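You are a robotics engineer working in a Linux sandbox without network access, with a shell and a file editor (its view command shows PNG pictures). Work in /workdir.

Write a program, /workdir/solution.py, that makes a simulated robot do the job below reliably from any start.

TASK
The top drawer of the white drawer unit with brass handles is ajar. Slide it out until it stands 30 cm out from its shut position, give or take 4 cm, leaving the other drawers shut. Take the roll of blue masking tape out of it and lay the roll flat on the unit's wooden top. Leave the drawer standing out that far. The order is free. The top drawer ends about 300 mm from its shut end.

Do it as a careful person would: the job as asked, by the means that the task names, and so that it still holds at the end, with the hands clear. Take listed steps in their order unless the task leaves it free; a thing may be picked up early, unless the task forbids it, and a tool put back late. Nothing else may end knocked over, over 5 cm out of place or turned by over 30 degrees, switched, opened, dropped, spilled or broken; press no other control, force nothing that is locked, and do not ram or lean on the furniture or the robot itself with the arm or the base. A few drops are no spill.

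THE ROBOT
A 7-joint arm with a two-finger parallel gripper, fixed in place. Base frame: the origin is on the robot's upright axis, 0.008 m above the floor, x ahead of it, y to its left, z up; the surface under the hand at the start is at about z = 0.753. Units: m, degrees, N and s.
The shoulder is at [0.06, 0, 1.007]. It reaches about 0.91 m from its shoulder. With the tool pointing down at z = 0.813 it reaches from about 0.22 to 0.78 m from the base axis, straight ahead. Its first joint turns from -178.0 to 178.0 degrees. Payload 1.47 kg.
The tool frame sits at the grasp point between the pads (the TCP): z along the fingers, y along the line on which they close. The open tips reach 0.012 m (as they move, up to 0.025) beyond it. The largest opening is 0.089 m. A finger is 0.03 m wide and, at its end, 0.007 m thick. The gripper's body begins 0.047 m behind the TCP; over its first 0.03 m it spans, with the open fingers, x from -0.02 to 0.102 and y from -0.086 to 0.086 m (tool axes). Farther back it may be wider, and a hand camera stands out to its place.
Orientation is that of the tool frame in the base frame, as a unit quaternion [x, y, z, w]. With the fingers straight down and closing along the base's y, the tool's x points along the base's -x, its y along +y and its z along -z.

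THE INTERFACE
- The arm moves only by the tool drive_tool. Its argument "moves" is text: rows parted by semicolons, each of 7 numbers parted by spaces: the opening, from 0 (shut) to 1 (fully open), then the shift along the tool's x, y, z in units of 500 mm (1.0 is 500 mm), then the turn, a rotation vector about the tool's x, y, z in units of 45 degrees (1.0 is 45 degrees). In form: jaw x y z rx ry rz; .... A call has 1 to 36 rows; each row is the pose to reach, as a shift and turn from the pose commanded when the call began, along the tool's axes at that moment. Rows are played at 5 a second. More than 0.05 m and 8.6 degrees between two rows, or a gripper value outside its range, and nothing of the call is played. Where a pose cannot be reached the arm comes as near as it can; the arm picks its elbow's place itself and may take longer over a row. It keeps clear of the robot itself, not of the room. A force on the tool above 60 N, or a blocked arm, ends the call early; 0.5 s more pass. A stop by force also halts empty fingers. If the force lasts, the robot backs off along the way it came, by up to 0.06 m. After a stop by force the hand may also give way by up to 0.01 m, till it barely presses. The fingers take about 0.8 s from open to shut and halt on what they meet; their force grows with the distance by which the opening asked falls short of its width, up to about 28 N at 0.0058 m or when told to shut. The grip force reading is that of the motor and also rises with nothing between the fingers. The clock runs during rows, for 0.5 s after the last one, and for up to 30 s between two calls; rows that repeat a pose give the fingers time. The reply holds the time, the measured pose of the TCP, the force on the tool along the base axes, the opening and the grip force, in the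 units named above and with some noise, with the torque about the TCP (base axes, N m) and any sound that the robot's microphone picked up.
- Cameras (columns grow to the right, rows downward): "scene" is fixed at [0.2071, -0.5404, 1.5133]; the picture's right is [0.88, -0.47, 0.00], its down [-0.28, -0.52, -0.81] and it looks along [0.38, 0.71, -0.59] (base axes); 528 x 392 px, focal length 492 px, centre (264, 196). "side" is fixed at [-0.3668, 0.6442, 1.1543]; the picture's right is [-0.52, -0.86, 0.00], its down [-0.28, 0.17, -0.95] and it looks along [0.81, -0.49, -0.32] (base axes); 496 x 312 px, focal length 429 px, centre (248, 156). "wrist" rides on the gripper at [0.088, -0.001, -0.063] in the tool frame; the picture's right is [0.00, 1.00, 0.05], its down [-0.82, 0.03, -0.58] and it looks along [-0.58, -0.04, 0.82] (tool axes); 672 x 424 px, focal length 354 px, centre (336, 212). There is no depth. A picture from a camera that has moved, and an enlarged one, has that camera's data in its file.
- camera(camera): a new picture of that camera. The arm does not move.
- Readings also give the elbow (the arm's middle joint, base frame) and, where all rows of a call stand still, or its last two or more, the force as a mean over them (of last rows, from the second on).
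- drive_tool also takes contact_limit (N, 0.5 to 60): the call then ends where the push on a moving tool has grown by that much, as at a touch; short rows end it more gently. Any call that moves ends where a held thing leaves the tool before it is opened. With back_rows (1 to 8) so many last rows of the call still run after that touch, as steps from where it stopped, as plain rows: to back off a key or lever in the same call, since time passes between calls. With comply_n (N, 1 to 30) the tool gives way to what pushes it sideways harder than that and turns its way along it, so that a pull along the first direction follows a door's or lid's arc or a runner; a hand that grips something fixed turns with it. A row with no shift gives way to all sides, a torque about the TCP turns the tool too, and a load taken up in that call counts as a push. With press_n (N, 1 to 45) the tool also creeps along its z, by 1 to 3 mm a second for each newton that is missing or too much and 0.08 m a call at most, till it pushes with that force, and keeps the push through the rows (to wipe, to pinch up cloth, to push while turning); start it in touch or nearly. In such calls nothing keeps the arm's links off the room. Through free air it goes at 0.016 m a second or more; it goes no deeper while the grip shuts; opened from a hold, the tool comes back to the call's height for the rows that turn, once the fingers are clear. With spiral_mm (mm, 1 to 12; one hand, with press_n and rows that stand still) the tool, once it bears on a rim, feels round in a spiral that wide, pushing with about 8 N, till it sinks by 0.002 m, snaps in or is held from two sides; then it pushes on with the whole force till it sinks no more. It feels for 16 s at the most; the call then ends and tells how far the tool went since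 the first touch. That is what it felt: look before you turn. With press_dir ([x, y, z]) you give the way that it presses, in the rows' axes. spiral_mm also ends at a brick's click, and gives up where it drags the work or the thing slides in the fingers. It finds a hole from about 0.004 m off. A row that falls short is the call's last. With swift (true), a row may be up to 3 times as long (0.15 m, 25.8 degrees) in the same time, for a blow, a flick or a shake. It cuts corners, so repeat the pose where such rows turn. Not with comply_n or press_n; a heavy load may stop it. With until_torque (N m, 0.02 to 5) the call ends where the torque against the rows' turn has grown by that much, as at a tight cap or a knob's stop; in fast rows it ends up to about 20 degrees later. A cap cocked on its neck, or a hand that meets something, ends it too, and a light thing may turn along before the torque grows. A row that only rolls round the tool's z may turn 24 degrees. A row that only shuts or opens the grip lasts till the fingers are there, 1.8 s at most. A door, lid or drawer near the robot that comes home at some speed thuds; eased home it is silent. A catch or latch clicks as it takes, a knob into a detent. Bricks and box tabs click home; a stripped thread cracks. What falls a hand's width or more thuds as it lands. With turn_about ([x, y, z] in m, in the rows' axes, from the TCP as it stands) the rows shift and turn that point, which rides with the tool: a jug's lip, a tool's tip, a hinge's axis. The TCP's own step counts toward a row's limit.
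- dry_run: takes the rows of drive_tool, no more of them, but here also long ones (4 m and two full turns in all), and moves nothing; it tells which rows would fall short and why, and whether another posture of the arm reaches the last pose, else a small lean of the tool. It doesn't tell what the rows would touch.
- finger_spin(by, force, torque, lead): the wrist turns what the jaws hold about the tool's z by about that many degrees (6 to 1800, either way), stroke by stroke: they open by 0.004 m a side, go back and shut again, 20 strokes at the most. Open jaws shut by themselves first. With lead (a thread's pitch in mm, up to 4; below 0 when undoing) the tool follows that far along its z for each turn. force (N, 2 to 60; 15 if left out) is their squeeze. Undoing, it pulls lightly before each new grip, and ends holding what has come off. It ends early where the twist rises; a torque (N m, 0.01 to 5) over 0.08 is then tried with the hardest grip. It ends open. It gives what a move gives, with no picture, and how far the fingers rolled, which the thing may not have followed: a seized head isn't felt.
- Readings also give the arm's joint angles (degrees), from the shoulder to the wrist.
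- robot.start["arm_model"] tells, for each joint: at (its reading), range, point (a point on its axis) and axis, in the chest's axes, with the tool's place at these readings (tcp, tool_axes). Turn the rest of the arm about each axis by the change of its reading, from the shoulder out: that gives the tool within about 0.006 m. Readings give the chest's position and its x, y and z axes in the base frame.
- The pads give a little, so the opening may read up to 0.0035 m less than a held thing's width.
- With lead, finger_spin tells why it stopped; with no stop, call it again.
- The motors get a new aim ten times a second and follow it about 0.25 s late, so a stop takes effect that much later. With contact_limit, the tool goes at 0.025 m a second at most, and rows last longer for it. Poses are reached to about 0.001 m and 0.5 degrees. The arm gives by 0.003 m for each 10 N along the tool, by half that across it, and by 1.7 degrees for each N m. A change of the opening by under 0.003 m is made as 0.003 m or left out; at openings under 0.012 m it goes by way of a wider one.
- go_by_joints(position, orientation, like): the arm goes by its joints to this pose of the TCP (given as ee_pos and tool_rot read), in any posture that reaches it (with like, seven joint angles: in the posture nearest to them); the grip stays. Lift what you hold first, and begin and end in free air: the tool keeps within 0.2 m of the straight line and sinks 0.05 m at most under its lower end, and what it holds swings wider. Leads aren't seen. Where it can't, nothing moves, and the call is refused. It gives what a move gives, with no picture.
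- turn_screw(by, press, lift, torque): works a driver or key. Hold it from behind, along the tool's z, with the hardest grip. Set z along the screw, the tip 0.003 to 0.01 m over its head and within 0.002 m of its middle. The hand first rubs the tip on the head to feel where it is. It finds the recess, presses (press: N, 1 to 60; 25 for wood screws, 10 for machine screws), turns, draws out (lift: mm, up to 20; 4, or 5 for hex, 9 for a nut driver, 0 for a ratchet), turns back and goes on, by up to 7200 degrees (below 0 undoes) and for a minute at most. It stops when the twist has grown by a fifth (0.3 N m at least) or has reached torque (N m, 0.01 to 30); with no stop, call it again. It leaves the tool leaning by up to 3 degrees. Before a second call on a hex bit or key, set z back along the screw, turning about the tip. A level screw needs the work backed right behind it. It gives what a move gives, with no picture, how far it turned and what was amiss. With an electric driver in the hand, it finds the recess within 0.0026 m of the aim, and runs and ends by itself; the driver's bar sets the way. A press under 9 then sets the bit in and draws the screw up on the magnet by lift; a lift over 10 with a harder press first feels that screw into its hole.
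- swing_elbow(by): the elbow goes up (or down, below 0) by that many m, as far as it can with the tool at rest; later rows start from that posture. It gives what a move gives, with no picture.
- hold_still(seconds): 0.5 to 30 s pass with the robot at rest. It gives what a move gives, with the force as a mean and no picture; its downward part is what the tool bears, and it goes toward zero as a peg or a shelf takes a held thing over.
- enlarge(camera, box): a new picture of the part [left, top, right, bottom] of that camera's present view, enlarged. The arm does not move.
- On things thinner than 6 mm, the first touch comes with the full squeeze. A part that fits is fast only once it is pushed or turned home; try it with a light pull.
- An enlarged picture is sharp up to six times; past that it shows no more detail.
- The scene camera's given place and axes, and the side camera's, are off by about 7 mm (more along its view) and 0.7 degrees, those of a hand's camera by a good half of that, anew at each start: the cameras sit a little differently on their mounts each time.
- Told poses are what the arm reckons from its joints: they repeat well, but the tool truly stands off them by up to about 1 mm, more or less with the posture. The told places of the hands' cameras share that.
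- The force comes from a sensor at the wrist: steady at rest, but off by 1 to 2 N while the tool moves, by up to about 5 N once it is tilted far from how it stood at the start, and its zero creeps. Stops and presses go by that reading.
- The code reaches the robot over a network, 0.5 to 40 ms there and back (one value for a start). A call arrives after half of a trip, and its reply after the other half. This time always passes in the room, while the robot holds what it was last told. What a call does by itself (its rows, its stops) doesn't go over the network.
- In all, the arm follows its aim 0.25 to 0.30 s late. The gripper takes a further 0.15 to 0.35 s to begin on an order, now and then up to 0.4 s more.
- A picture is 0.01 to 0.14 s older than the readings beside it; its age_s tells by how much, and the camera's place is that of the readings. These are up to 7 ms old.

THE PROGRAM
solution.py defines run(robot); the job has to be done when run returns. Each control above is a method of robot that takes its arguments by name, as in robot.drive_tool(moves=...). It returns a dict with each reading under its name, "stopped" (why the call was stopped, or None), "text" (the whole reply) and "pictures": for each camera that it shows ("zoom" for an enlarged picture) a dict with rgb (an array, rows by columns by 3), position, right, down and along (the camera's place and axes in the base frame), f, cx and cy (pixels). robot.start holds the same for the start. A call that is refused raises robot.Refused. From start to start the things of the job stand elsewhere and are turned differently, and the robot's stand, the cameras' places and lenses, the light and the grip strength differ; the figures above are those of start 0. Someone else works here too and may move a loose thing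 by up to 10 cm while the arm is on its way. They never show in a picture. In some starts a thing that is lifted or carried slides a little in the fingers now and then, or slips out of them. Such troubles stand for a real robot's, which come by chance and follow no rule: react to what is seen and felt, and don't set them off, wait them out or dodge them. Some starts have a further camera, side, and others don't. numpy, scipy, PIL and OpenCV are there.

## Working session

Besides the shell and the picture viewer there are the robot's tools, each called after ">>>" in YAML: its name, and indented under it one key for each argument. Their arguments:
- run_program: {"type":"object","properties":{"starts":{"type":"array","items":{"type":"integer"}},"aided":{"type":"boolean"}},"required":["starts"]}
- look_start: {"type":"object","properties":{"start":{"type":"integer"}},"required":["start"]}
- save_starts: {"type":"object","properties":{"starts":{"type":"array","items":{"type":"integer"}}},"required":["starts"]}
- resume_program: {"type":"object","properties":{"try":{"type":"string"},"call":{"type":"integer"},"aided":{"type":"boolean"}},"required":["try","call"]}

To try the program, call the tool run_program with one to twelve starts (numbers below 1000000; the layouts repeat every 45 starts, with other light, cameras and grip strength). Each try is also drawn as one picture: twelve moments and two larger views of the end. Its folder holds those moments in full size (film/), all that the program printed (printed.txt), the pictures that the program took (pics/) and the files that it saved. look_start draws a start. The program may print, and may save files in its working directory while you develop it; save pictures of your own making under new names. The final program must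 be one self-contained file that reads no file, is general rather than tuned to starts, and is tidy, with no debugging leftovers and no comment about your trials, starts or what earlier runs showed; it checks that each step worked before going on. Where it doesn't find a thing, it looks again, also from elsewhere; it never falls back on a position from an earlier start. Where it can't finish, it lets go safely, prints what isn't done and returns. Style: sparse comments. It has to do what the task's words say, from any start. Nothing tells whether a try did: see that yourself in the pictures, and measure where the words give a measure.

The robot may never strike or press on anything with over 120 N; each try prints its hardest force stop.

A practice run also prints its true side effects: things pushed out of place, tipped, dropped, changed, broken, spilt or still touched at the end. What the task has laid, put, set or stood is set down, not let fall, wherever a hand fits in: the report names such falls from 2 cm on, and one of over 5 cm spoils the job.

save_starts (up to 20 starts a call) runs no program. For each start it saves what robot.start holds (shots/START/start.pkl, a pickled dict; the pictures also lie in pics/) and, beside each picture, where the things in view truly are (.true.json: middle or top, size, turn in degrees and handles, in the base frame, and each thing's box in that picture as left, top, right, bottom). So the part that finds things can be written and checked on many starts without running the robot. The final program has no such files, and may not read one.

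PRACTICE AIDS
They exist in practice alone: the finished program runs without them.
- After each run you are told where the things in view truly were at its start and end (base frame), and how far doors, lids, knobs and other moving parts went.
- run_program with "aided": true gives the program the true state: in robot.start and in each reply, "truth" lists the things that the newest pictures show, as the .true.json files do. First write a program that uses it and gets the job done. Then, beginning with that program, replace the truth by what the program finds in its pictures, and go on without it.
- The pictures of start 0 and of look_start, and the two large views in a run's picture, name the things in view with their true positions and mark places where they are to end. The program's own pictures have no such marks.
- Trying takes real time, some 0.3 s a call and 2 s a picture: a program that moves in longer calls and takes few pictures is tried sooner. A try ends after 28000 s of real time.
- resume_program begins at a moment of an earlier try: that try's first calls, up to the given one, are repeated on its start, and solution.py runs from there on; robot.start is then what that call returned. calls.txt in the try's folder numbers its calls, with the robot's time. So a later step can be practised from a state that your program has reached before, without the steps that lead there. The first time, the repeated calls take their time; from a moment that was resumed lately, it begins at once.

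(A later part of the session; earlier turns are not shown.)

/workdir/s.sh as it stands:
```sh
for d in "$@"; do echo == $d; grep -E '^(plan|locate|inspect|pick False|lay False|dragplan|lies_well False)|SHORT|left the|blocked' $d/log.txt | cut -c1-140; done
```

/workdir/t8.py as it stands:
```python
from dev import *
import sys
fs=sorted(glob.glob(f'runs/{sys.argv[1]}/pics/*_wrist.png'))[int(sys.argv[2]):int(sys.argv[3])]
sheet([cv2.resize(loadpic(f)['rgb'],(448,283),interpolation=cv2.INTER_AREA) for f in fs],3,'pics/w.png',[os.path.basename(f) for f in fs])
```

>>> run_program:
  starts: [138,144,135,109,110,167,104,111,83,81]

```text
start 138: the program ran to its end; ended at 231 s after 108 calls; force stops 0; side effects: none; picture: runs/035_start138/film.png
truly, at the start (base frame, m): top drawer middle [0.616, 0.349, 0.692], slid to 0.06 (shut 0.0, open 0.475); top of the drawer unit top [0.749, 0.359, 0.785], turned -86.0 degrees; weighing cup middle [0.568, 0.443, 0.811], turned -67.0 degrees; kitchen scale tare button middle [0.569, 0.208, 0.804], slid to -0.0 (shut 0.0, open 0.002); kitchen scale middle [0.636, 0.285, 0.794], turned -74.0 degrees
truly, at the end (base frame, m): top drawer middle [0.375, 0.33, 0.692], slid to 0.3019 (shut 0.0, open 0.475); masking tape middle [0.837, 0.204, 0.797], turned -107.0 degrees; top of the drawer unit top [0.749, 0.359, 0.785], turned -86.0 degrees; clothes peg's jaw middle [0.336, 0.22, 0.69], turned to -0.0 degrees (shut 0.0, open 14.0); clothes peg's jaw middle [0.365, 0.222, 0.69], turned to -0.0 degrees (shut 0.0, open 14.0); weighing cup middle [0.568, 0.443, 0.811], turned -67.0 degrees; clothes peg middle [0.335, 0.227, 0.683], turned -81.0 degrees; clothes peg's jaw middle [0.396, 0.225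, 0.69], turned to -0.0 degrees (shut 0.0, open 14.0); clothes peg middle [0.365, 0.229, 0.683], turned -90.0 degrees; clothes peg middle [0.395, 0.231, 0.683], turned -78.0 degrees; kitchen scale tare button middle [0.569, 0.208, 0.804], slid to -0.0 (shut 0.0, open 0.002); ruler middle [0.42, 0.439, 0.681], turned 3.0 degrees; pencil middle [0.415, 0.488, 0.684], turned 4.0 degrees; kitchen scale middle [0.636, 0.285, 0.794], turned -74.0 degrees; model grit tub lid middle [0.676, 0.476, 0.84], turned -39.0 degrees; model grit tub middle [0.678, 0.478, 0.813], turned -39.0 degrees
truly, parts that move: top drawer slides from 0 (shut) to 475 (open) mm: 60 at the start, 59.5 to 314.4 on the way, 301.9 at the end; kitchen scale tare button slides from 0 (shut) to 2 (open) mm: -0 at the start, -0 to -0 on the way, -0 at the end; dial turns from 0 (shut) to 355 (open) degrees: 0 at the start, 0 to 0 on the way, 0 at the end; curing box lid turns from 0 (shut) to 105 (open) degrees: -0 at the start, -0 to -0 on the way, -0 at the end; turntable platter turns from 0 (shut) to 360 (open) degrees: 0 at the start, 0 to 0 on the way, 0 at the end; clothes peg's jaw turns from 0 (shut) to 14 (open) degrees: -0 at the start, -0 to -0 on the way, -0 at the end; clothes peg's jaw turns from 0 (shut) to 14 (open) degrees: -0 at the start, -0 to -0 on the way, -0 at the end; clothes peg's jaw turns from 0 (shut) to 14 (open) degrees: -0 at the start, -0 to -0 on the way, -0 at the end
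Done: the roll lies on the top and the drawer stands 30 cm out.

start 144: the program ran to its end; ended at 206 s after 102 calls; force stops 0; side effects: none; picture: runs/035_start144/film.png
truly, at the start (base frame, m): top drawer middle [0.671, 0.245, 0.684], slid to 0.06 (shut 0.0, open 0.475); top of the drawer unit top [0.803, 0.236, 0.777], turned -94.0 degrees; turntable switch middle [0.533, -0.162, 0.778], turned to -7.0 degrees (shut -7.0, open 7.0); turntable platter middle [0.641, -0.169, 0.794], turned to 0.0 degrees (shut 0.0, open 360.0); display turntable middle [0.637, -0.169, 0.774], turned -94.0 degrees; kitchen scale tare button middle [0.588, 0.105, 0.796], slid to -0.0 (shut 0.0, open 0.002); left turret hatch middle [0.666, -0.38, 0.828], turned to -0.0 degrees (shut 0.0, open 110.0); right turret hatch middle [0.649, -0.407, 0.828], turned to -0.0 degrees (shut 0.0, open 110.0); tank turret middle [0.661, -0.395, 0.816], turned to -0.0 degrees (shut 0.0, open 90.0); model tank middle [0.661, -0.396, 0.781], turned -32.0 degrees; UV key middle [0.828, -0.201, 0.799], slid to -0.0 (shut 0.0, open 0.002); printed resin barrier middle [0.789, -0.279, 0.771], turned -64.0 degrees; kitchen scale middle [0.632, 0.197, 0.786], turned -58.0 degrees; tank barrel middle [0.727, -0.436, 0.816], turned to -0.0 degrees (shut 0.0, open 20.0); curing box lid middle [0.899, -0.156, 0.857], turned to -0.0 degrees (shut 0.0, open 105.0); printed resin drum middle [0.834, -0.282, 0.772], turned -79.0 degrees
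truly, at the end (base frame, m): top drawer middle [0.431, 0.261, 0.684], slid to 0.2996 (shut 0.0, open 0.475); masking tape middle [0.764, 0.083, 0.79], turned 25.0 degrees; top of the drawer unit top [0.803, 0.236, 0.777], turned -94.0 degrees; clothes peg's jaw middle [0.432, 0.154, 0.682], turned to -0.0 degrees (shut 0.0, open 14.0); kitchen scale middle [0.632, 0.197, 0.786], turned -58.0 degrees; kitchen scale tare button middle [0.588, 0.105, 0.796], slid to -0.0 (shut 0.0, open 0.002); pencil middle [0.473, 0.377, 0.675], turned -14.0 degrees; weighing cup middle [0.642, 0.377, 0.802], turned -94.0 degrees; clothes peg middle [0.432, 0.161, 0.675], turned -89.0 degrees; clothes peg's jaw middle [0.461, 0.152, 0.682], turned to -0.0 degrees (shut 0.0, open 14.0); clothes peg middle [0.462, 0.159, 0.675], turned -98.0 degrees; clothes peg's jaw middle [0.492, 0.15, 0.682], turned to -0.0 degrees (shut 0.0, open 14.0); clothes peg middle [0.492, 0.157, 0.675], turned -86.0 degrees; ruler middle [0.566, 0.317, 0.673], turned 25.0 degrees
truly, parts that move: top drawer slides from 0 (shut) to 475 (open) mm: 60 at the start, 59.8 to 345.7 on the way, 299.6 at the end; turntable switch turns from -7 (shut) to 7 (open) degrees: -7 at the start, -7 to -7 on the way, -7 at the end; turntable platter turns from 0 (shut) to 360 (open) degrees: 0 at the start, 0 to 0 on the way, 0 at the end; kitchen scale tare button slides from 0 (shut) to 2 (open) mm: -0 at the start, -0 to -0 on the way, -0 at the end; left turret hatch turns from 0 (shut) to 110 (open) degrees: -0 at the start, -0 to -0 on the way, -0 at the end; right turret hatch turns from 0 (shut) to 110 (open) degrees: -0 at the start, -0 to -0 on the way, -0 at the end; tank turret turns from 0 (shut) to 90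 (open) degrees: -0 at the start, -0 to -0 on the way, -0 at the end; UV key slides from 0 (shut) to 2 (open) mm: -0 at the start, -0 to -0 on the way, -0 at the end
Done: the roll lies on the top and the drawer stands 30 cm out.

start 135: the program ran to its end; ended at 192 s after 93 calls; force stops 0; side effects: none; picture: runs/035_start135/film.png
truly, at the start (base frame, m): top drawer middle [0.67, 0.252, 0.677], slid to 0.06 (shut 0.0, open 0.475); top of the drawer unit top [0.802, 0.239, 0.771], turned -96.0 degrees; kitchen scale tare button middle [0.599, 0.16, 0.79], slid to -0.0 (shut 0.0, open 0.002); weighing cup middle [0.646, 0.385, 0.796], turned -96.0 degrees; kitchen scale middle [0.694, 0.195, 0.779], turned -102.0 degrees
truly, at the end (base frame, m): top drawer middle [0.429, 0.276, 0.677], slid to 0.3016 (shut 0.0, open 0.475); masking tape middle [0.875, 0.066, 0.784], turned 58.0 degrees; top of the drawer unit top [0.802, 0.239, 0.771], turned -96.0 degrees; kitchen scale tare button middle [0.599, 0.16, 0.79], slid to -0.0 (shut 0.0, open 0.002); clothes peg's jaw middle [0.376, 0.174, 0.675], turned to -0.0 degrees (shut 0.0, open 14.0); clothes peg's jaw middle [0.404, 0.172, 0.675], turned to -0.0 degrees (shut 0.0, open 14.0); pencil middle [0.462, 0.393, 0.669], turned -22.0 degrees; clothes peg middle [0.376, 0.181, 0.668], turned -91.0 degrees; clothes peg's jaw middle [0.436, 0.169, 0.675], turned to -0.0 degrees (shut 0.0, open 14.0); clothes peg middle [0.405, 0.178, 0.668], turned -100.0 degrees; weighing cup middle [0.646, 0.385, 0.796], turned -96.0 degrees; clothes peg middle [0.435, 0.175, 0.668], turned -88.0 degrees; ruler middle [0.559, 0.338, 0.666], turned 27.0 degrees; kitchen scale middle [0.694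, 0.195, 0.779], turned -102.0 degrees
truly, parts that move: top drawer slides from 0 (shut) to 475 (open) mm: 60 at the start, 60 to 339.1 on the way, 301.6 at the end; kitchen scale tare button slides from 0 (shut) to 2 (open) mm: -0 at the start, -0 to -0 on the way, -0 at the end; dial turns from 0 (shut) to 355 (open) degrees: 0 at the start, 0 to 0 on the way, 0 at the end; curing box lid turns from 0 (shut) to 105 (open) degrees: -0 at the start, -0 to -0 on the way, -0 at the end; turntable platter turns from 0 (shut) to 360 (open) degrees: 0 at the start, 0 to 0 on the way, 0 at the end; second drawer slides from 0 (shut) to 475 (open) mm: 0 at the start, 0 to 0 on the way, 0 at the end; clothes peg's jaw turns from 0 (shut) to 14 (open) degrees: -0 at the start, -0 to -0 on the way, -0 at the end; clothes peg's jaw turns from 0 (shut) to 14 (open) degrees: -0 at the start, -0 to -0 on the way, -0 at the end
Done: the roll lies on the top and the drawer stands 30 cm out.

start 109: the program ran to its end; ended at 182 s after 92 calls; force stops 0; side effects: none; picture: runs/035_start109/film.png
truly, at the start (base frame, m): top drawer middle [0.677, -0.328, 0.691], slid to 0.06 (shut 0.0, open 0.475); top of the drawer unit top [0.765, -0.427, 0.785], turned -138.0 degrees; weighing cup middle [0.749, -0.214, 0.81], turned -138.0 degrees; kitchen scale tare button middle [0.53, -0.41, 0.804], slid to -0.0 (shut 0.0, open 0.002); kitchen scale middle [0.632, -0.405, 0.794], turned -120.0 degrees
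truly, at the end (base frame, m): top drawer middle [0.512, -0.144, 0.691], slid to 0.3068 (shut 0.0, open 0.475); masking tape middle [0.645, -0.232, 0.798], turned 175.0 degrees; top of the drawer unit top [0.765, -0.427, 0.785], turned -138.0 degrees; clothes peg's jaw middle [0.428, -0.209, 0.689], turned to -0.0 degrees (shut 0.0, open 14.0); clothes peg's jaw middle [0.447, -0.23, 0.689], turned to -0.0 degrees (shut 0.0, open 14.0); clothes peg middle [0.432, -0.204, 0.682], turned -133.0 degrees; weighing cup middle [0.749, -0.214, 0.81], turned -138.0 degrees; clothes peg's jaw middle [0.468, -0.254, 0.689], turned to -0.0 degrees (shut 0.0, open 14.0); clothes peg middle [0.472, -0.249, 0.682], turned -130.0 degrees; pencil middle [0.673, -0.095, 0.683], turned -43.0 degrees; ruler middle [0.666, -0.168, 0.68], turned -41.0 degrees; kitchen scale tare button middle [0.53, -0.41, 0.804], slid to -0.0 (shut 0.0, open 0.002); kitchen scale middle [0.632, -0.405, 0.794], turned -120.0 degrees
truly, parts that move: top drawer slides from 0 (shut) to 475 (open) mm: 60 at the start, 60 to 374.7 on the way, 306.8 at the end; kitchen scale tare button slides from 0 (shut) to 2 (open) mm: -0 at the start, -0 to -0 on the way, -0 at the end; dial turns from 0 (shut) to 355 (open) degrees: 0 at the start, 0 to 0 on the way, 0 at the end; curing box lid turns from 0 (shut) to 105 (open) degrees: -0 at the start, -0 to -0 on the way, -0 at the end; turntable platter turns from 0 (shut) to 360 (open) degrees: 0 at the start, 0 to 0 on the way, 0 at the end; second drawer slides from 0 (shut) to 475 (open) mm: 0 at the start, 0 to 0 on the way, 0 at the end; third drawer slides from 0 (shut) to 475 (open) mm: 0 at the start, 0 to 0 on the way, 0 at the end; clothes peg's jaw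 turns from 0 (shut) to 14 (open) degrees: -0 at the start, -0 to -0 on the way, -0 at the end
Done: the roll lies on the top and the drawer stands 30 cm out.

start 110: the program ran to its end; ended at 208 s after 105 calls; force stops 0; side effects: none; picture: runs/035_start110/film.png
truly, at the start (base frame, m): top drawer middle [0.664, 0.213, 0.682], slid to 0.06 (shut 0.0, open 0.475); top of the drawer unit top [0.797, 0.208, 0.776], turned -92.0 degrees; turntable switch middle [0.539, -0.197, 0.777], turned to -7.0 degrees (shut -7.0, open 7.0); kitchen scale tare button middle [0.522, 0.109, 0.795], slid to -0.0 (shut 0.0, open 0.002); turntable platter middle [0.646, -0.201, 0.793], turned to 0.0 degrees (shut 0.0, open 360.0); display turntable middle [0.642, -0.201, 0.773], turned -92.0 degrees; kitchen scale middle [0.623, 0.097, 0.785], turned -129.0 degrees; left turret hatch middle [0.678, -0.412, 0.826], turned to -0.0 degrees (shut 0.0, open 110.0)
truly, at the end (base frame, m): top drawer middle [0.424, 0.222, 0.682], slid to 0.3005 (shut 0.0, open 0.475); masking tape middle [0.782, 0.209, 0.789], turned -165.0 degrees; top of the drawer unit top [0.797, 0.208, 0.776], turned -92.0 degrees; kitchen scale tare button middle [0.522, 0.109, 0.795], slid to -0.0 (shut 0.0, open 0.002); clothes peg's jaw middle [0.352, 0.119, 0.68], turned to -0.0 degrees (shut 0.0, open 14.0); clothes peg's jaw middle [0.381, 0.118, 0.68], turned to -0.0 degrees (shut 0.0, open 14.0); clothes peg's jaw middle [0.412, 0.117, 0.68], turned to -0.0 degrees (shut 0.0, open 14.0); clothes peg middle [0.352, 0.125, 0.673], turned -87.0 degrees; clothes peg middle [0.382, 0.124, 0.673], turned -96.0 degrees; clothes peg middle [0.412, 0.123, 0.673], turned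 -84.0 degrees; ruler middle [0.484, 0.298, 0.672], turned -12.0 degrees; pencil middle [0.431, 0.372, 0.674], turned -2.0 degrees; kitchen scale middle [0.623, 0.097, 0.785], turned -129.0 degrees; weighing cup middle [0.668, 0.365, 0.801], turned -130.0 degrees
truly, parts that move: top drawer slides from 0 (shut) to 475 (open) mm: 60 at the start, 59.4 to 313.6 on the way, 300.5 at the end; turntable switch turns from -7 (shut) to 7 (open) degrees: -7 at the start, -7 to -7 on the way, -7 at the end; kitchen scale tare button slides from 0 (shut) to 2 (open) mm: -0 at the start, -0 to -0 on the way, -0 at the end; turntable platter turns from 0 (shut) to 360 (open) degrees: 0 at the start, 0 to 0 on the way, 0 at the end; left turret hatch turns from 0 (shut) to 110 (open) degrees: -0 at the start, -0 to -0 on the way, -0 at the end; dial turns from 0 (shut) to 355 (open) degrees: 0 at the start, 0 to 0 on the way, 0 at the end; curing box lid turns from 0 (shut) to 105 (open) degrees: -0 at the start, -0 to -0 on the way, -0 at the end; second drawer slides from 0 (shut) to 475 (open) mm: 0 at the start, 0 to 0 on the way, 0 at the end
Done: the roll lies on the top and the drawer stands 30 cm out.

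start 167: the program ran to its end; ended at 224 s after 105 calls; force stops 0; side effects: none; picture: runs/035_start167/film.png
truly, at the start (base frame, m): top drawer middle [0.604, -0.274, 0.682], slid to 0.06 (shut 0.0, open 0.475); top of the drawer unit top [0.698, -0.368, 0.775], turned -135.0 degrees; weighing cup middle [0.632, -0.144, 0.8], turned -171.0 degrees
truly, at the end (base frame, m): top drawer middle [0.459, -0.129, 0.682], slid to 0.2647 (shut 0.0, open 0.475); masking tape middle [0.794, -0.361, 0.788], turned -70.0 degrees; top of the drawer unit top [0.698, -0.368, 0.775], turned -135.0 degrees; weighing cup middle [0.632, -0.144, 0.8], turned -171.0 degrees; clothes peg's jaw middle [0.36, -0.179, 0.68], turned to -0.0 degrees (shut 0.0, open 14.0); clothes peg's jaw middle [0.38, -0.2, 0.68], turned to -0.0 degrees (shut 0.0, open 14.0); clothes peg middle [0.364, -0.174, 0.673], turned -130.0 degrees; clothes peg's jaw middle [0.402, -0.222, 0.68], turned to -0.0 degrees (shut 0.0, open 14.0); pencil middle [0.59, -0.048, 0.673], turned -45.0 degrees; kitchen scale tare button middle [0.454, -0.381, 0.794], slid to -0.0 (shut 0.0, open 0.002); ruler middle [0.611, -0.125, 0.671], turned -45.0 degrees; model grit tub lid middle [0.727, -0.244, 0.83], turned -94.0 degrees; kitchen scale middle [0.556, -0.38, 0.784], turned -122.0 degrees; model grit tub middle [0.73, -0.244, 0.803], turned -94.0 degrees
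truly, parts that move: top drawer slides from 0 (shut) to 475 (open) mm: 60 at the start, 59.6 to 266.1 on the way, 264.7 at the end; kitchen scale tare button slides from 0 (shut) to 2 (open) mm: -0 at the start, -0 to -0 on the way, -0 at the end; dial turns from 0 (shut) to 355 (open) degrees: 0 at the start, 0 to 0 on the way, 0 at the end; curing box lid turns from 0 (shut) to 105 (open) degrees: -0 at the start, -0 to -0 on the way, -0 at the end; turntable platter turns from 0 (shut) to 360 (open) degrees: 0 at the start, 0 to 0 on the way, 0 at the end; clothes peg's jaw turns from 0 (shut) to 14 (open) degrees: -0 at the start, -0 to -0 on the way, -0 at the end; clothes peg's jaw turns from 0 (shut) to 14 (open) degrees: -0 at the start, -0 to -0 on the way, -0 at the end; clothes peg's jaw turns from 0 (shut) to 14 (open) degrees: -0 at the start, -0 to -0 on the way, -0 at the end
Done: the roll lies on the top and the drawer stands 26 cm out.

start 104: the program ran to its end; ended at 106 s after 62 calls; force stops 0; side effects: none; picture: runs/035_start104/film.png
truly, at the start (base frame, m): top drawer middle [0.69, 0.287, 0.681], slid to 0.06 (shut 0.0, open 0.475); top of the drawer unit top [0.823, 0.296, 0.774], turned -86.0 degrees; turntable switch middle [0.607, -0.134, 0.775], turned to -7.0 degrees (shut -7.0, open 7.0); kitchen scale tare button middle [0.646, 0.076, 0.793], slid to -0.0 (shut 0.0, open 0.002); turntable platter middle [0.715, -0.127, 0.791], turned to 0.0 degrees (shut 0.0, open 360.0); display turntable middle [0.711, -0.127, 0.771], turned -86.0 degrees
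truly, at the end (base frame, m): top drawer middle [0.452, 0.272, 0.681], slid to 0.2986 (shut 0.0, open 0.475); masking tape middle [0.815, 0.31, 0.787], turned 112.0 degrees; top of the drawer unit top [0.823, 0.296, 0.774], turned -86.0 degrees; clothes peg's jaw middle [0.39, 0.189, 0.678], turned to -0.0 degrees (shut 0.0, open 14.0); clothes peg's jaw middle [0.359, 0.187, 0.678], turned to -0.0 degrees (shut 0.0, open 14.0); ruler middle [0.423, 0.37, 0.67], turned -10.0 degrees; clothes peg's jaw middle [0.33, 0.185, 0.678], turned to -0.0 degrees (shut 0.0, open 14.0); clothes peg middle [0.389, 0.195, 0.671], turned -78.0 degrees; clothes peg middle [0.359, 0.193, 0.671], turned -90.0 degrees; weighing cup middle [0.648, 0.369, 0.799], turned -46.0 degrees; clothes peg middle [0.329, 0.191, 0.671], turned -81.0 degrees; pencil middle [0.383, 0.444, 0.672], turned 4.0 degrees; kitchen scale middle [0.724, 0.143, 0.783], turned -82.0 degrees; model grit tub lid middle [0.76, 0.418, 0.829], turned -82.0 degrees; model grit tub middle [0.763, 0.419, 0.802], turned -82.0 degrees
truly, parts that move: top drawer slides from 0 (shut) to 475 (open) mm: 60 at the start, 58.7 to 298.6 on the way, 298.6 at the end; turntable switch turns from -7 (shut) to 7 (open) degrees: -7 at the start, -7 to -7 on the way, -7 at the end; kitchen scale tare button slides from 0 (shut) to 2 (open) mm: -0 at the start, -0 to -0 on the way, -0 at the end; turntable platter turns from 0 (shut) to 360 (open) degrees: 0 at the start, 0 to 0 on the way, 0 at the end; clothes peg's jaw turns from 0 (shut) to 14 (open) degrees: -0 at the start, -0 to -0 on the way, -0 at the end; dial turns from 0 (shut) to 355 (open) degrees: 0 at the start, 0 to 0 on the way, 0 at the end; curing box lid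 turns from 0 (shut) to 105 (open) degrees: -0 at the start, -0 to -0 on the way, -0 at the end; second drawer slides from 0 (shut) to 475 (open) mm: 0 at the start, 0 to 0 on the way, 0 at the end
Done: the roll lies on the top and the drawer stands 30 cm out.

start 111: the program ran to its end; ended at 212 s after 108 calls; force stops 0; side effects: none; picture: runs/035_start111/film.png
truly, at the start (base frame, m): top drawer middle [0.684, 0.28, 0.694], slid to 0.06 (shut 0.0, open 0.475); top of the drawer unit top [0.816, 0.288, 0.788], turned -86.0 degrees; weighing cup middle [0.598, 0.427, 0.813], turned -41.0 degrees
truly, at the end (base frame, m): top drawer middle [0.438, 0.264, 0.694], slid to 0.3058 (shut 0.0, open 0.475); masking tape middle [0.847, 0.383, 0.801], turned 115.0 degrees; top of the drawer unit top [0.816, 0.288, 0.788], turned -86.0 degrees; kitchen scale tare button middle [0.605, 0.159, 0.807], slid to -0.0 (shut 0.0, open 0.002); weighing cup middle [0.598, 0.427, 0.813], turned -41.0 degrees; clothes peg's jaw middle [0.387, 0.155, 0.692], turned to -0.0 degrees (shut 0.0, open 14.0); ruler middle [0.475, 0.321, 0.684], turned 19.0 degrees; clothes peg's jaw middle [0.359, 0.153, 0.692], turned to -0.0 degrees (shut 0.0, open 14.0); clothes peg's jaw middle [0.419, 0.157, 0.692], turned to -0.0 degrees (shut 0.0, open 14.0); pencil middle [0.412, 0.413, 0.686], turned 4.0 degrees; clothes peg middle [0.388, 0.161, 0.685], turned -90.0 degrees; clothes peg middle [0.358, 0.159, 0.685], turned -81.0 degrees; clothes peg middle [0.417, 0.163, 0.685], turned -78.0 degrees; kitchen scale middle [0.688, 0.22, 0.797], turned -86.0 degrees
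truly, parts that move: top drawer slides from 0 (shut) to 475 (open) mm: 60 at the start, 60 to 347.7 on the way, 305.8 at the end; kitchen scale tare button slides from 0 (shut) to 2 (open) mm: -0 at the start, -0 to -0 on the way, -0 at the end; dial turns from 0 (shut) to 355 (open) degrees: 0 at the start, 0 to 0 on the way, 0 at the end; curing box lid turns from 0 (shut) to 105 (open) degrees: -0 at the start, -0 to -0 on the way, -0 at the end; turntable platter turns from 0 (shut) to 360 (open) degrees: 0 at the start, 0 to 0 on the way, 0 at the end; second drawer slides from 0 (shut) to 475 (open) mm: 0 at the start, 0 to 0 on the way, 0 at the end; clothes peg's jaw turns from 0 (shut) to 14 (open) degrees: -0 at the start, -0 to -0 on the way, -0 at the end; clothes peg's jaw turns from 0 (shut) to 14 (open) degrees: -0 at the start, -0 to -0 on the way, -0 at the end
The roll didn't arrive in the fingers; looking again.
Done: the roll lies on the top and the drawer stands 30 cm out.

start 83: the program ran to its end; ended at 289 s after 124 calls; force stops 0; side effects: none; picture: runs/035_start83/film.png
truly, at the start (base frame, m): top drawer middle [0.639, -0.208, 0.691], slid to 0.06 (shut 0.0, open 0.475); top of the drawer unit top [0.74, -0.294, 0.784], turned -130.0 degrees; weighing cup middle [0.631, -0.11, 0.809], turned -84.0 degrees; kitchen scale middle [0.62, -0.291, 0.793], turned -92.0 degrees; kitchen scale tare button middle [0.532, -0.342, 0.803], slid to -0.0 (shut 0.0, open 0.002); model grit tub lid middle [0.789, -0.132, 0.839], turned -152.0 degrees; model grit tub middle [0.791, -0.134, 0.812], turned -152.0 degrees
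truly, at the end (base frame, m): top drawer middle [0.466, -0.063, 0.691], slid to 0.2857 (shut 0.0, open 0.475); masking tape middle [0.837, -0.258, 0.797], turned -164.0 degrees; top of the drawer unit top [0.74, -0.294, 0.784], turned -130.0 degrees; weighing cup middle [0.631, -0.11, 0.809], turned -84.0 degrees; clothes peg's jaw middle [0.346, -0.1, 0.689], turned to -0.0 degrees (shut 0.0, open 14.0); clothes peg's jaw middle [0.366, -0.118, 0.689], turned to -0.0 degrees (shut 0.0, open 14.0); clothes peg's jaw middle [0.387, -0.138, 0.689], turned to -0.0 degrees (shut 0.0, open 14.0); clothes peg middle [0.35, -0.095, 0.681], turned -125.0 degrees; clothes peg middle [0.37, -0.113, 0.681], turned -126.0 degrees; clothes peg middle [0.388, -0.131, 0.681], turned -99.0 degrees; pencil middle [0.565, 0.051, 0.682], turned -40.0 degrees; ruler middle [0.597, -0.058, 0.68], turned -28.0 degrees; kitchen scale middle [0.62, -0.291, 0.793], turned -92.0 degrees; kitchen scale tare button middle [0.532, -0.342, 0.803], slid to -0.0 (shut 0.0, open 0.002); model grit tub lid middle [0.789, -0.132, 0.839], turned -152.0 degrees; model grit tub middle [0.791, -0.134, 0.812], turned -152.0 degrees
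truly, parts that move: top drawer slides from 0 (shut) to 475 (open) mm: 60 at the start, 60 to 286.6 on the way, 285.7 at the end; kitchen scale tare button slides from 0 (shut) to 2 (open) mm: -0 at the start, -0 to -0 on the way, -0 at the end; dial turns from 0 (shut) to 355 (open) degrees: 0 at the start, 0 to 0 on the way, 0 at the end; curing box lid turns from 0 (shut) to 105 (open) degrees: -0 at the start, -0 to -0 on the way, -0 at the end; turntable platter turns from 0 (shut) to 360 (open) degrees: 0 at the start, 0 to 0 on the way, 0 at the end; second drawer slides from 0 (shut) to 475 (open) mm: 0 at the start, 0 to 0 on the way, 0 at the end; third drawer slides from 0 (shut) to 475 (open) mm: 0 at the start, 0 to 0 on the way, 0 at the end; clothes peg's jaw turns from 0 (shut) to 14 (open) degrees: -0 at the start, -0 to -0 on the way, -0 at the end
The roll didn't arrive in the fingers; looking again.
Done: the roll lies on the top and the drawer stands 29 cm out.

start 81: the program ran to its end; ended at 129 s after 77 calls; force stops 0; side effects: none; picture: runs/035_start81/film.png
truly, at the start (base frame, m): top drawer middle [0.659, 0.234, 0.679], slid to 0.06 (shut 0.0, open 0.475); top of the drawer unit top [0.792, 0.225, 0.773], turned -94.0 degrees; weighing cup middle [0.676, 0.39, 0.798], turned -134.0 degrees; kitchen scale tare button middle [0.581, 0.157, 0.792], slid to -0.0 (shut 0.0, open 0.002); pencil middle [0.592, 0.375, 0.671], turned -25.0 degrees
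truly, at the end (base frame, m): top drawer middle [0.42, 0.249, 0.679], slid to 0.2999 (shut 0.0, open 0.475); masking tape middle [0.585, 0.307, 0.785], turned 118.0 degrees; top of the drawer unit top [0.792, 0.225, 0.773], turned -94.0 degrees; kitchen scale tare button middle [0.581, 0.157, 0.792], slid to -0.0 (shut 0.0, open 0.002); ruler middle [0.447, 0.309, 0.669], turned 0.0 degrees; pencil middle [0.352, 0.391, 0.671], turned -25.0 degrees; clothes peg's jaw middle [0.343, 0.103, 0.676], turned to -0.0 degrees (shut 0.0, open 14.0); clothes peg's jaw middle [0.312, 0.105, 0.676], turned to -0.0 degrees (shut 0.0, open 14.0); clothes peg's jaw middle [0.283, 0.107, 0.676], turned to -0.0 degrees (shut 0.0, open 14.0); clothes peg middle [0.343, 0.109, 0.67], turned -86.0 degrees; clothes peg middle [0.313, 0.111, 0.67], turned -98.0 degrees; clothes peg middle [0.283, 0.113, 0.67], turned -89.0 degrees; weighing cup middle [0.676, 0.39, 0.798], turned -134.0 degrees; kitchen scale middle [0.682, 0.14, 0.782], turned -132.0 degrees
truly, parts that move: top drawer slides from 0 (shut) to 475 (open) mm: 60 at the start, 59.6 to 334.7 on the way, 299.9 at the end; kitchen scale tare button slides from 0 (shut) to 2 (open) mm: -0 at the start, -0 to -0 on the way, -0 at the end; dial turns from 0 (shut) to 355 (open) degrees: 0 at the start, 0 to 0 on the way, 0 at the end; curing box lid turns from 0 (shut) to 105 (open) degrees: -0 at the start, -0 to -0 on the way, -0 at the end; turntable platter turns from 0 (shut) to 360 (open) degrees: 0 at the start, 0 to 0 on the way, 0 at the end; clothes peg's jaw turns from 0 (shut) to 14 (open) degrees: -0 at the start, -0 to -0 on the way, -0 at the end; clothes peg's jaw turns from 0 (shut) to 14 (open) degrees: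 -0 at the start, -0 to -0 on the way, -0 at the end; clothes peg's jaw turns from 0 (shut) to 14 (open) degrees: -0 at the start, -0 to -0 on the way, -0 at the end
Done: the roll lies on the top and the drawer stands 30 cm out.
```

```bash
cd /workdir && sh s.sh runs/035_*
```

```text
== runs/035_start104
locate_roll [-0.064 -0.025 -0.105  0.058] opening 0.300 
plan ((60, 35), (60, 35), array([0.28 , 0.018, 0.   , 0.058]), 'h 0.055') 1.7s
inspect_top [0.285 0.015 0.002 0.058] opening 0.300 
== runs/035_start109
locate_roll [ 0.113 -0.018 -0.105  0.057] opening 0.300 
locate_roll [ 0.038 -0.017 -0.105  0.058] opening 0.375 
plan None 0.4s
dragplan ((-10, 79), array([-0.007, -0.017, -0.08 ]), array([-0.087, -0.017, -0.08 ]))
locate_roll [-0.039 -0.016 -0.098  0.059] opening 0.375 
plan ((60, 20), (30, 20), array([0.064, 0.042, 0.   , 0.059]), 'h 0.035') 1.1s
inspect_top [0.066 0.041 0.006 0.059] opening 0.375 
== runs/035_start110
locate_roll [ 0.038 -0.112 -0.105  0.056] opening 0.301 
locate_roll [ 0.023 -0.11  -0.105  0.056] opening 0.314 
plan None 0.4s
dragplan ((-10, 79), array([-0.02, -0.11, -0.08]), array([-0.08, -0.05, -0.08]))
locate_roll [-0.029 -0.052 -0.105  0.057] opening 0.314 
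plan ((-10, 35), (15, 35), array([0.274, 0.006, 0.   , 0.057]), 'h 0.045') 2.1s
inspect_top [0.278 0.002 0.004 0.057] opening 0.314 
== runs/035_start111
locate_roll [ 0.047 -0.067 -0.105  0.057] opening 0.300 
locate_roll [ 0.    -0.067 -0.097  0.057] opening 0.344 
plan None 0.7s
dragplan ((-10, 79), array([-0.044, -0.067, -0.072]), array([-0.084, -0.047, -0.072]))
locate_roll [ 0.002 -0.067 -0.099  0.057] opening 0.344 
plan ((-20, 45), (0, 45), array([0.328, 0.084, 0.   , 0.057]), 'h 0.055') 0.6s
    142.4 [-0.096 -0.105 -0.03 ] miss 457 [  11   13   23  150 -111   40  153] F [0.0, -0.3, 0.2] w 0.0  in row 6: the held thing left the t
lay False opening 0.344 
locate_roll [-0.038 -0.057 -0.095  0.058] opening 0.344 
plan ((-30, 45), (0, 45), array([0.328, 0.084, 0.   , 0.058]), 'h 0.055') 0.7s
inspect_top [0.327 0.092 0.006 0.058] opening 0.344 
== runs/035_start135
locate_roll [ 0.107 -0.08  -0.105  0.056] opening 0.299 
locate_roll [ 0.072 -0.083 -0.105  0.058] opening 0.337 
plan None 0.4s
dragplan ((-10, 79), array([ 0.027, -0.083, -0.079]), array([-0.073, -0.043, -0.079]))
locate_roll [-0.019 -0.049 -0.105  0.061] opening 0.337 
plan ((-10, 35), (-30, 35), array([ 0.376, -0.168,  0.   ,  0.061]), 'h 0.055') 1.0s
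inspect_top [ 0.38  -0.166  0.     0.061] opening 0.337 
== runs/035_start138
locate_roll [ 0.142 -0.012 -0.105  0.053] opening 0.300 
locate_roll [ 0.126 -0.012 -0.105  0.053] opening 0.315 
plan None 0.4s
dragplan ((-2, 79), array([ 0.078, -0.012, -0.081]), array([-0.022, -0.012, -0.081]))
locate_roll [ 0.048 -0.014 -0.105  0.053] opening 0.315 
plan None 0.4s
dragplan ((-10, 79), array([ 0.008, -0.014, -0.082]), array([-0.072, -0.014, -0.082]))
locate_roll [-0.032 -0.012 -0.105  0.053] opening 0.315 
plan ((10, 35), (-15, 35), array([ 0.364, -0.162,  0.   ,  0.053]), 'h 0.055') 1.7s
inspect_top [ 0.367 -0.16   0.002  0.053] opening 0.315 
== runs/035_start144
locate_roll [ 0.154 -0.027 -0.105  0.054] opening 0.299 
locate_roll [ 0.11  -0.027 -0.105  0.055] opening 0.345 
plan None 0.4s
dragplan ((-10, 79), array([ 0.068, -0.027, -0.081]), array([-0.032, -0.027, -0.081]))
locate_roll [ 0.013 -0.028 -0.105  0.057] opening 0.345 
plan ((0, 45), (-15, 45), array([ 0.262, -0.156,  0.   ,  0.057]), 'h 0.055') 1.0s
inspect_top [ 0.263 -0.156  0.001  0.057] opening 0.345 
== runs/035_start167
locate_roll [ 0.092  0.034 -0.105  0.056] opening 0.265 
plan None 0.4s
dragplan ((-2, 72), array([ 0.049,  0.034, -0.08 ]), array([-0.051,  0.034, -0.08 ]))
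locate_roll [ 0.011  0.033 -0.105  0.057] opening 0.265 
plan None 1.0s
dragplan ((-10, 79), array([-0.034,  0.033, -0.08 ]), array([-0.094,  0.033, -0.08 ]))
locate_roll [-0.047  0.033 -0.105  0.057] opening 0.265 
plan ((-50, 35), (0, 35), array([0.352, 0.072, 0.   , 0.057]), 'h 0.055') 1.5s
inspect_top [0.354 0.074 0.001 0.058] opening 0.265 
== runs/035_start81
locate_roll [-0.014 -0.04  -0.105  0.053] opening 0.301 
locate_roll [-0.048 -0.039 -0.105  0.053] opening 0.336 
plan ((80, 20), (30, 20), array([0.076, 0.072, 0.   , 0.053]), 'h 0.035') 2.6s
inspect_top [0.079 0.069 0.002 0.053] opening 0.336 
== runs/035_start83
locate_roll [ 0.015 -0.097 -0.105  0.057] opening 0.286 
plan None 0.7s
dragplan ((-10, 79), array([-0.029, -0.097, -0.08 ]), array([-0.049, -0.037, -0.08 ]))
locate_roll [-0.003 -0.038 -0.105  0.057] opening 0.286 
plan None 1.8s
dragplan ((-10, 79), array([-0.048, -0.038, -0.08 ]), array([-0.068, -0.038, -0.08 ]))
locate_roll [-0.022 -0.037 -0.105  0.058] opening 0.286 
plan None 2.9s
dragplan ((-25, 79), array([-0.067, -0.037, -0.08 ]), array([-0.087, -0.037, -0.08 ]))
locate_roll [-0.042 -0.037 -0.105  0.057] opening 0.286 
plan ((-20, 35), (0, 35), array([ 0.352, -0.174,  0.   ,  0.057]), 'h 0.055') 2.9s
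    229.2 [-0.068  0.007 -0.014] miss 447 [-36  13  36 145 -86  37 136] F [0.3, -0.1, 0.1] w 0.0  in row 5: the held thing left the tool; th
lay False opening 0.286 
locate_roll [-0.058 -0.033 -0.097  0.058] opening 0.286 
plan ((-50, 35), (15, 35), array([0.34 , 0.09 , 0.   , 0.058]), 'h 0.055') 2.6s
inspect_top [0.341 0.092 0.002 0.058] opening 0.286 
```

```bash
cd /workdir && cat src/*.py > good_035_final.py; for s in 109 111 83; do grep -h "^find_unit\|^feel_height\|refine_unit\|find_roll\|seen opening" runs/035_start$s/log.txt | cut -c1-150; echo; done; python t8.py 035_start83 7 22
```

```text
 refine_unit (array([ 0.575, -0.207,  0.783, -0.839]), 0.97)
 refine_unit (array([ 0.575, -0.207,  0.783, -0.841]), 0.93)
 refine_unit (array([ 0.575, -0.205,  0.783, -0.843]), 0.95)
 refine_unit (array([ 0.571, -0.206,  0.782, -0.844]), 0.89)
find_unit None opening 0.059 [ 0.571 -0.206  0.782 -0.844  0.003  0.003 -0.    -0.003  0.     0.003  0.059]
 refine_unit (array([ 0.57 , -0.207,  0.785, -0.844]), 0.87)
feel_height None opening 0.059 [ 0.57  -0.207  0.785 -0.844  0.003  0.001 -0.003 -0.002  0.     0.003  0.059]
 seen opening 0.3028776495170198
 find_roll (None, 0.0)
 find_roll (array([ 0.113, -0.018, -0.104,  0.057]), 0.89)
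 seen opening 0.3748354149352542
 find_roll (array([ 0.039, -0.018, -0.105,  0.057]), 0.91)
 find_roll (array([ 0.038, -0.017, -0.1  ,  0.058]), 0.87)
 seen opening 0.3748354149352543
 find_roll (array([-0.037, -0.018, -0.105,  0.059]), 0.81)
 find_roll (array([-0.039, -0.016, -0.098,  0.059]), 0.85)
 find_roll (array([-0.04 , -0.012, -0.098,  0.059]), 0.89)
 find_roll (array([0.066, 0.041, 0.006, 0.059]), 0.86)
 seen opening 0.3748354149352543
 seen opening 0.3053818144579826

 refine_unit (array([0.521, 0.28 , 0.788, 0.065]), 0.94)
 refine_unit (array([0.523, 0.278, 0.788, 0.062]), 0.94)
 refine_unit (array([0.523, 0.277, 0.789, 0.062]), 0.95)
 refine_unit (array([0.522, 0.275, 0.788, 0.061]), 0.93)
find_unit None opening 0.059 [ 0.522  0.275  0.788  0.061  0.002  0.001 -0.     0.001  0.005  0.002  0.059]
 refine_unit (array([0.523, 0.273, 0.788, 0.061]), 0.9)
feel_height None opening 0.059 [ 0.523  0.273  0.788  0.061  0.003 -0.     0.001  0.001  0.006  0.002  0.059]
 seen opening 0.3030224367206694
 find_roll (array([ 0.048, -0.067, -0.105,  0.056]), 0.94)
 find_roll (array([ 0.047, -0.067, -0.101,  0.057]), 0.87)
 seen opening 0.34685687478888527
 find_roll (array([ 0.008, -0.066, -0.105,  0.057]), 0.89)
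 find_roll (array([ 0.   , -0.067, -0.097,  0.057]), 0.87)
 seen opening 0.3478568747888853
 find_roll (array([ 0.004, -0.069, -0.105,  0.057]), 0.78)
 find_roll (array([ 0.002, -0.067, -0.099,  0.057]), 0.86)
 find_roll (array([ 0.005, -0.064, -0.099,  0.058]), 0.87)
 seen opening 0.34685687478888527
 find_roll (array([-0.035, -0.059, -0.105,  0.057]), 0.75)
 find_roll (array([-0.038, -0.057, -0.095,  0.058]), 0.84)
 find_roll (array([-0.037, -0.057, -0.095,  0.058]), 0.9)
 find_roll (array([0.327, 0.092, 0.006, 0.058]), 0.81)
 seen opening 0.34685687478888527
 seen opening 0.3050004689346256

 refine_unit (array([ 0.517, -0.101,  0.787, -0.704]), 0.92)
 refine_unit (array([ 0.517, -0.101,  0.787, -0.703]), 0.92)
 refine_unit (array([ 0.518, -0.101,  0.787, -0.703]), 0.93)
 refine_unit (array([ 0.517, -0.105,  0.789, -0.702]), 0.94)
find_unit None opening 0.059 [ 0.517 -0.105  0.789 -0.702  0.003 -0.002 -0.001  0.002  0.001 -0.001  0.059]
 refine_unit (array([ 0.517, -0.107,  0.785, -0.703]), 0.93)
feel_height None opening 0.059 [ 0.517 -0.107  0.785 -0.703  0.004 -0.003  0.003  0.001  0.002 -0.001  0.059]
 seen opening 0.28465937497739735
 find_roll (array([ 0.021, -0.096, -0.105,  0.056]), 0.94)
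 find_roll (array([ 0.015, -0.097, -0.104,  0.057]), 0.91)
 seen opening 0.28465937497739735
 find_roll (array([-0.003, -0.038, -0.105,  0.057]), 0.85)
 find_roll (array([-0.003, -0.038, -0.105,  0.057]), 0.89)
 seen opening 0.28365937497739735
 find_roll (array([-0.022, -0.037, -0.105,  0.057]), 0.87)
 find_roll (array([-0.022, -0.037, -0.105,  0.058]), 0.89)
 seen opening 0.28465937497739735
 find_roll (array([-0.041, -0.037, -0.105,  0.057]), 0.88)
 find_roll (array([-0.042, -0.037, -0.102,  0.057]), 0.88)
 find_roll (array([-0.042, -0.037, -0.105,  0.058]), 0.9)
 seen opening 0.28365937497739735
 find_roll (array([-0.055, -0.034, -0.105,  0.057]), 0.84)
 find_roll (array([-0.058, -0.033, -0.097,  0.058]), 0.86)
 find_roll (array([-0.058, -0.035, -0.098,  0.057]), 0.87)
 find_roll (array([0.341, 0.092, 0.002, 0.058]), 0.89)
 seen opening 0.28365937497739735
```

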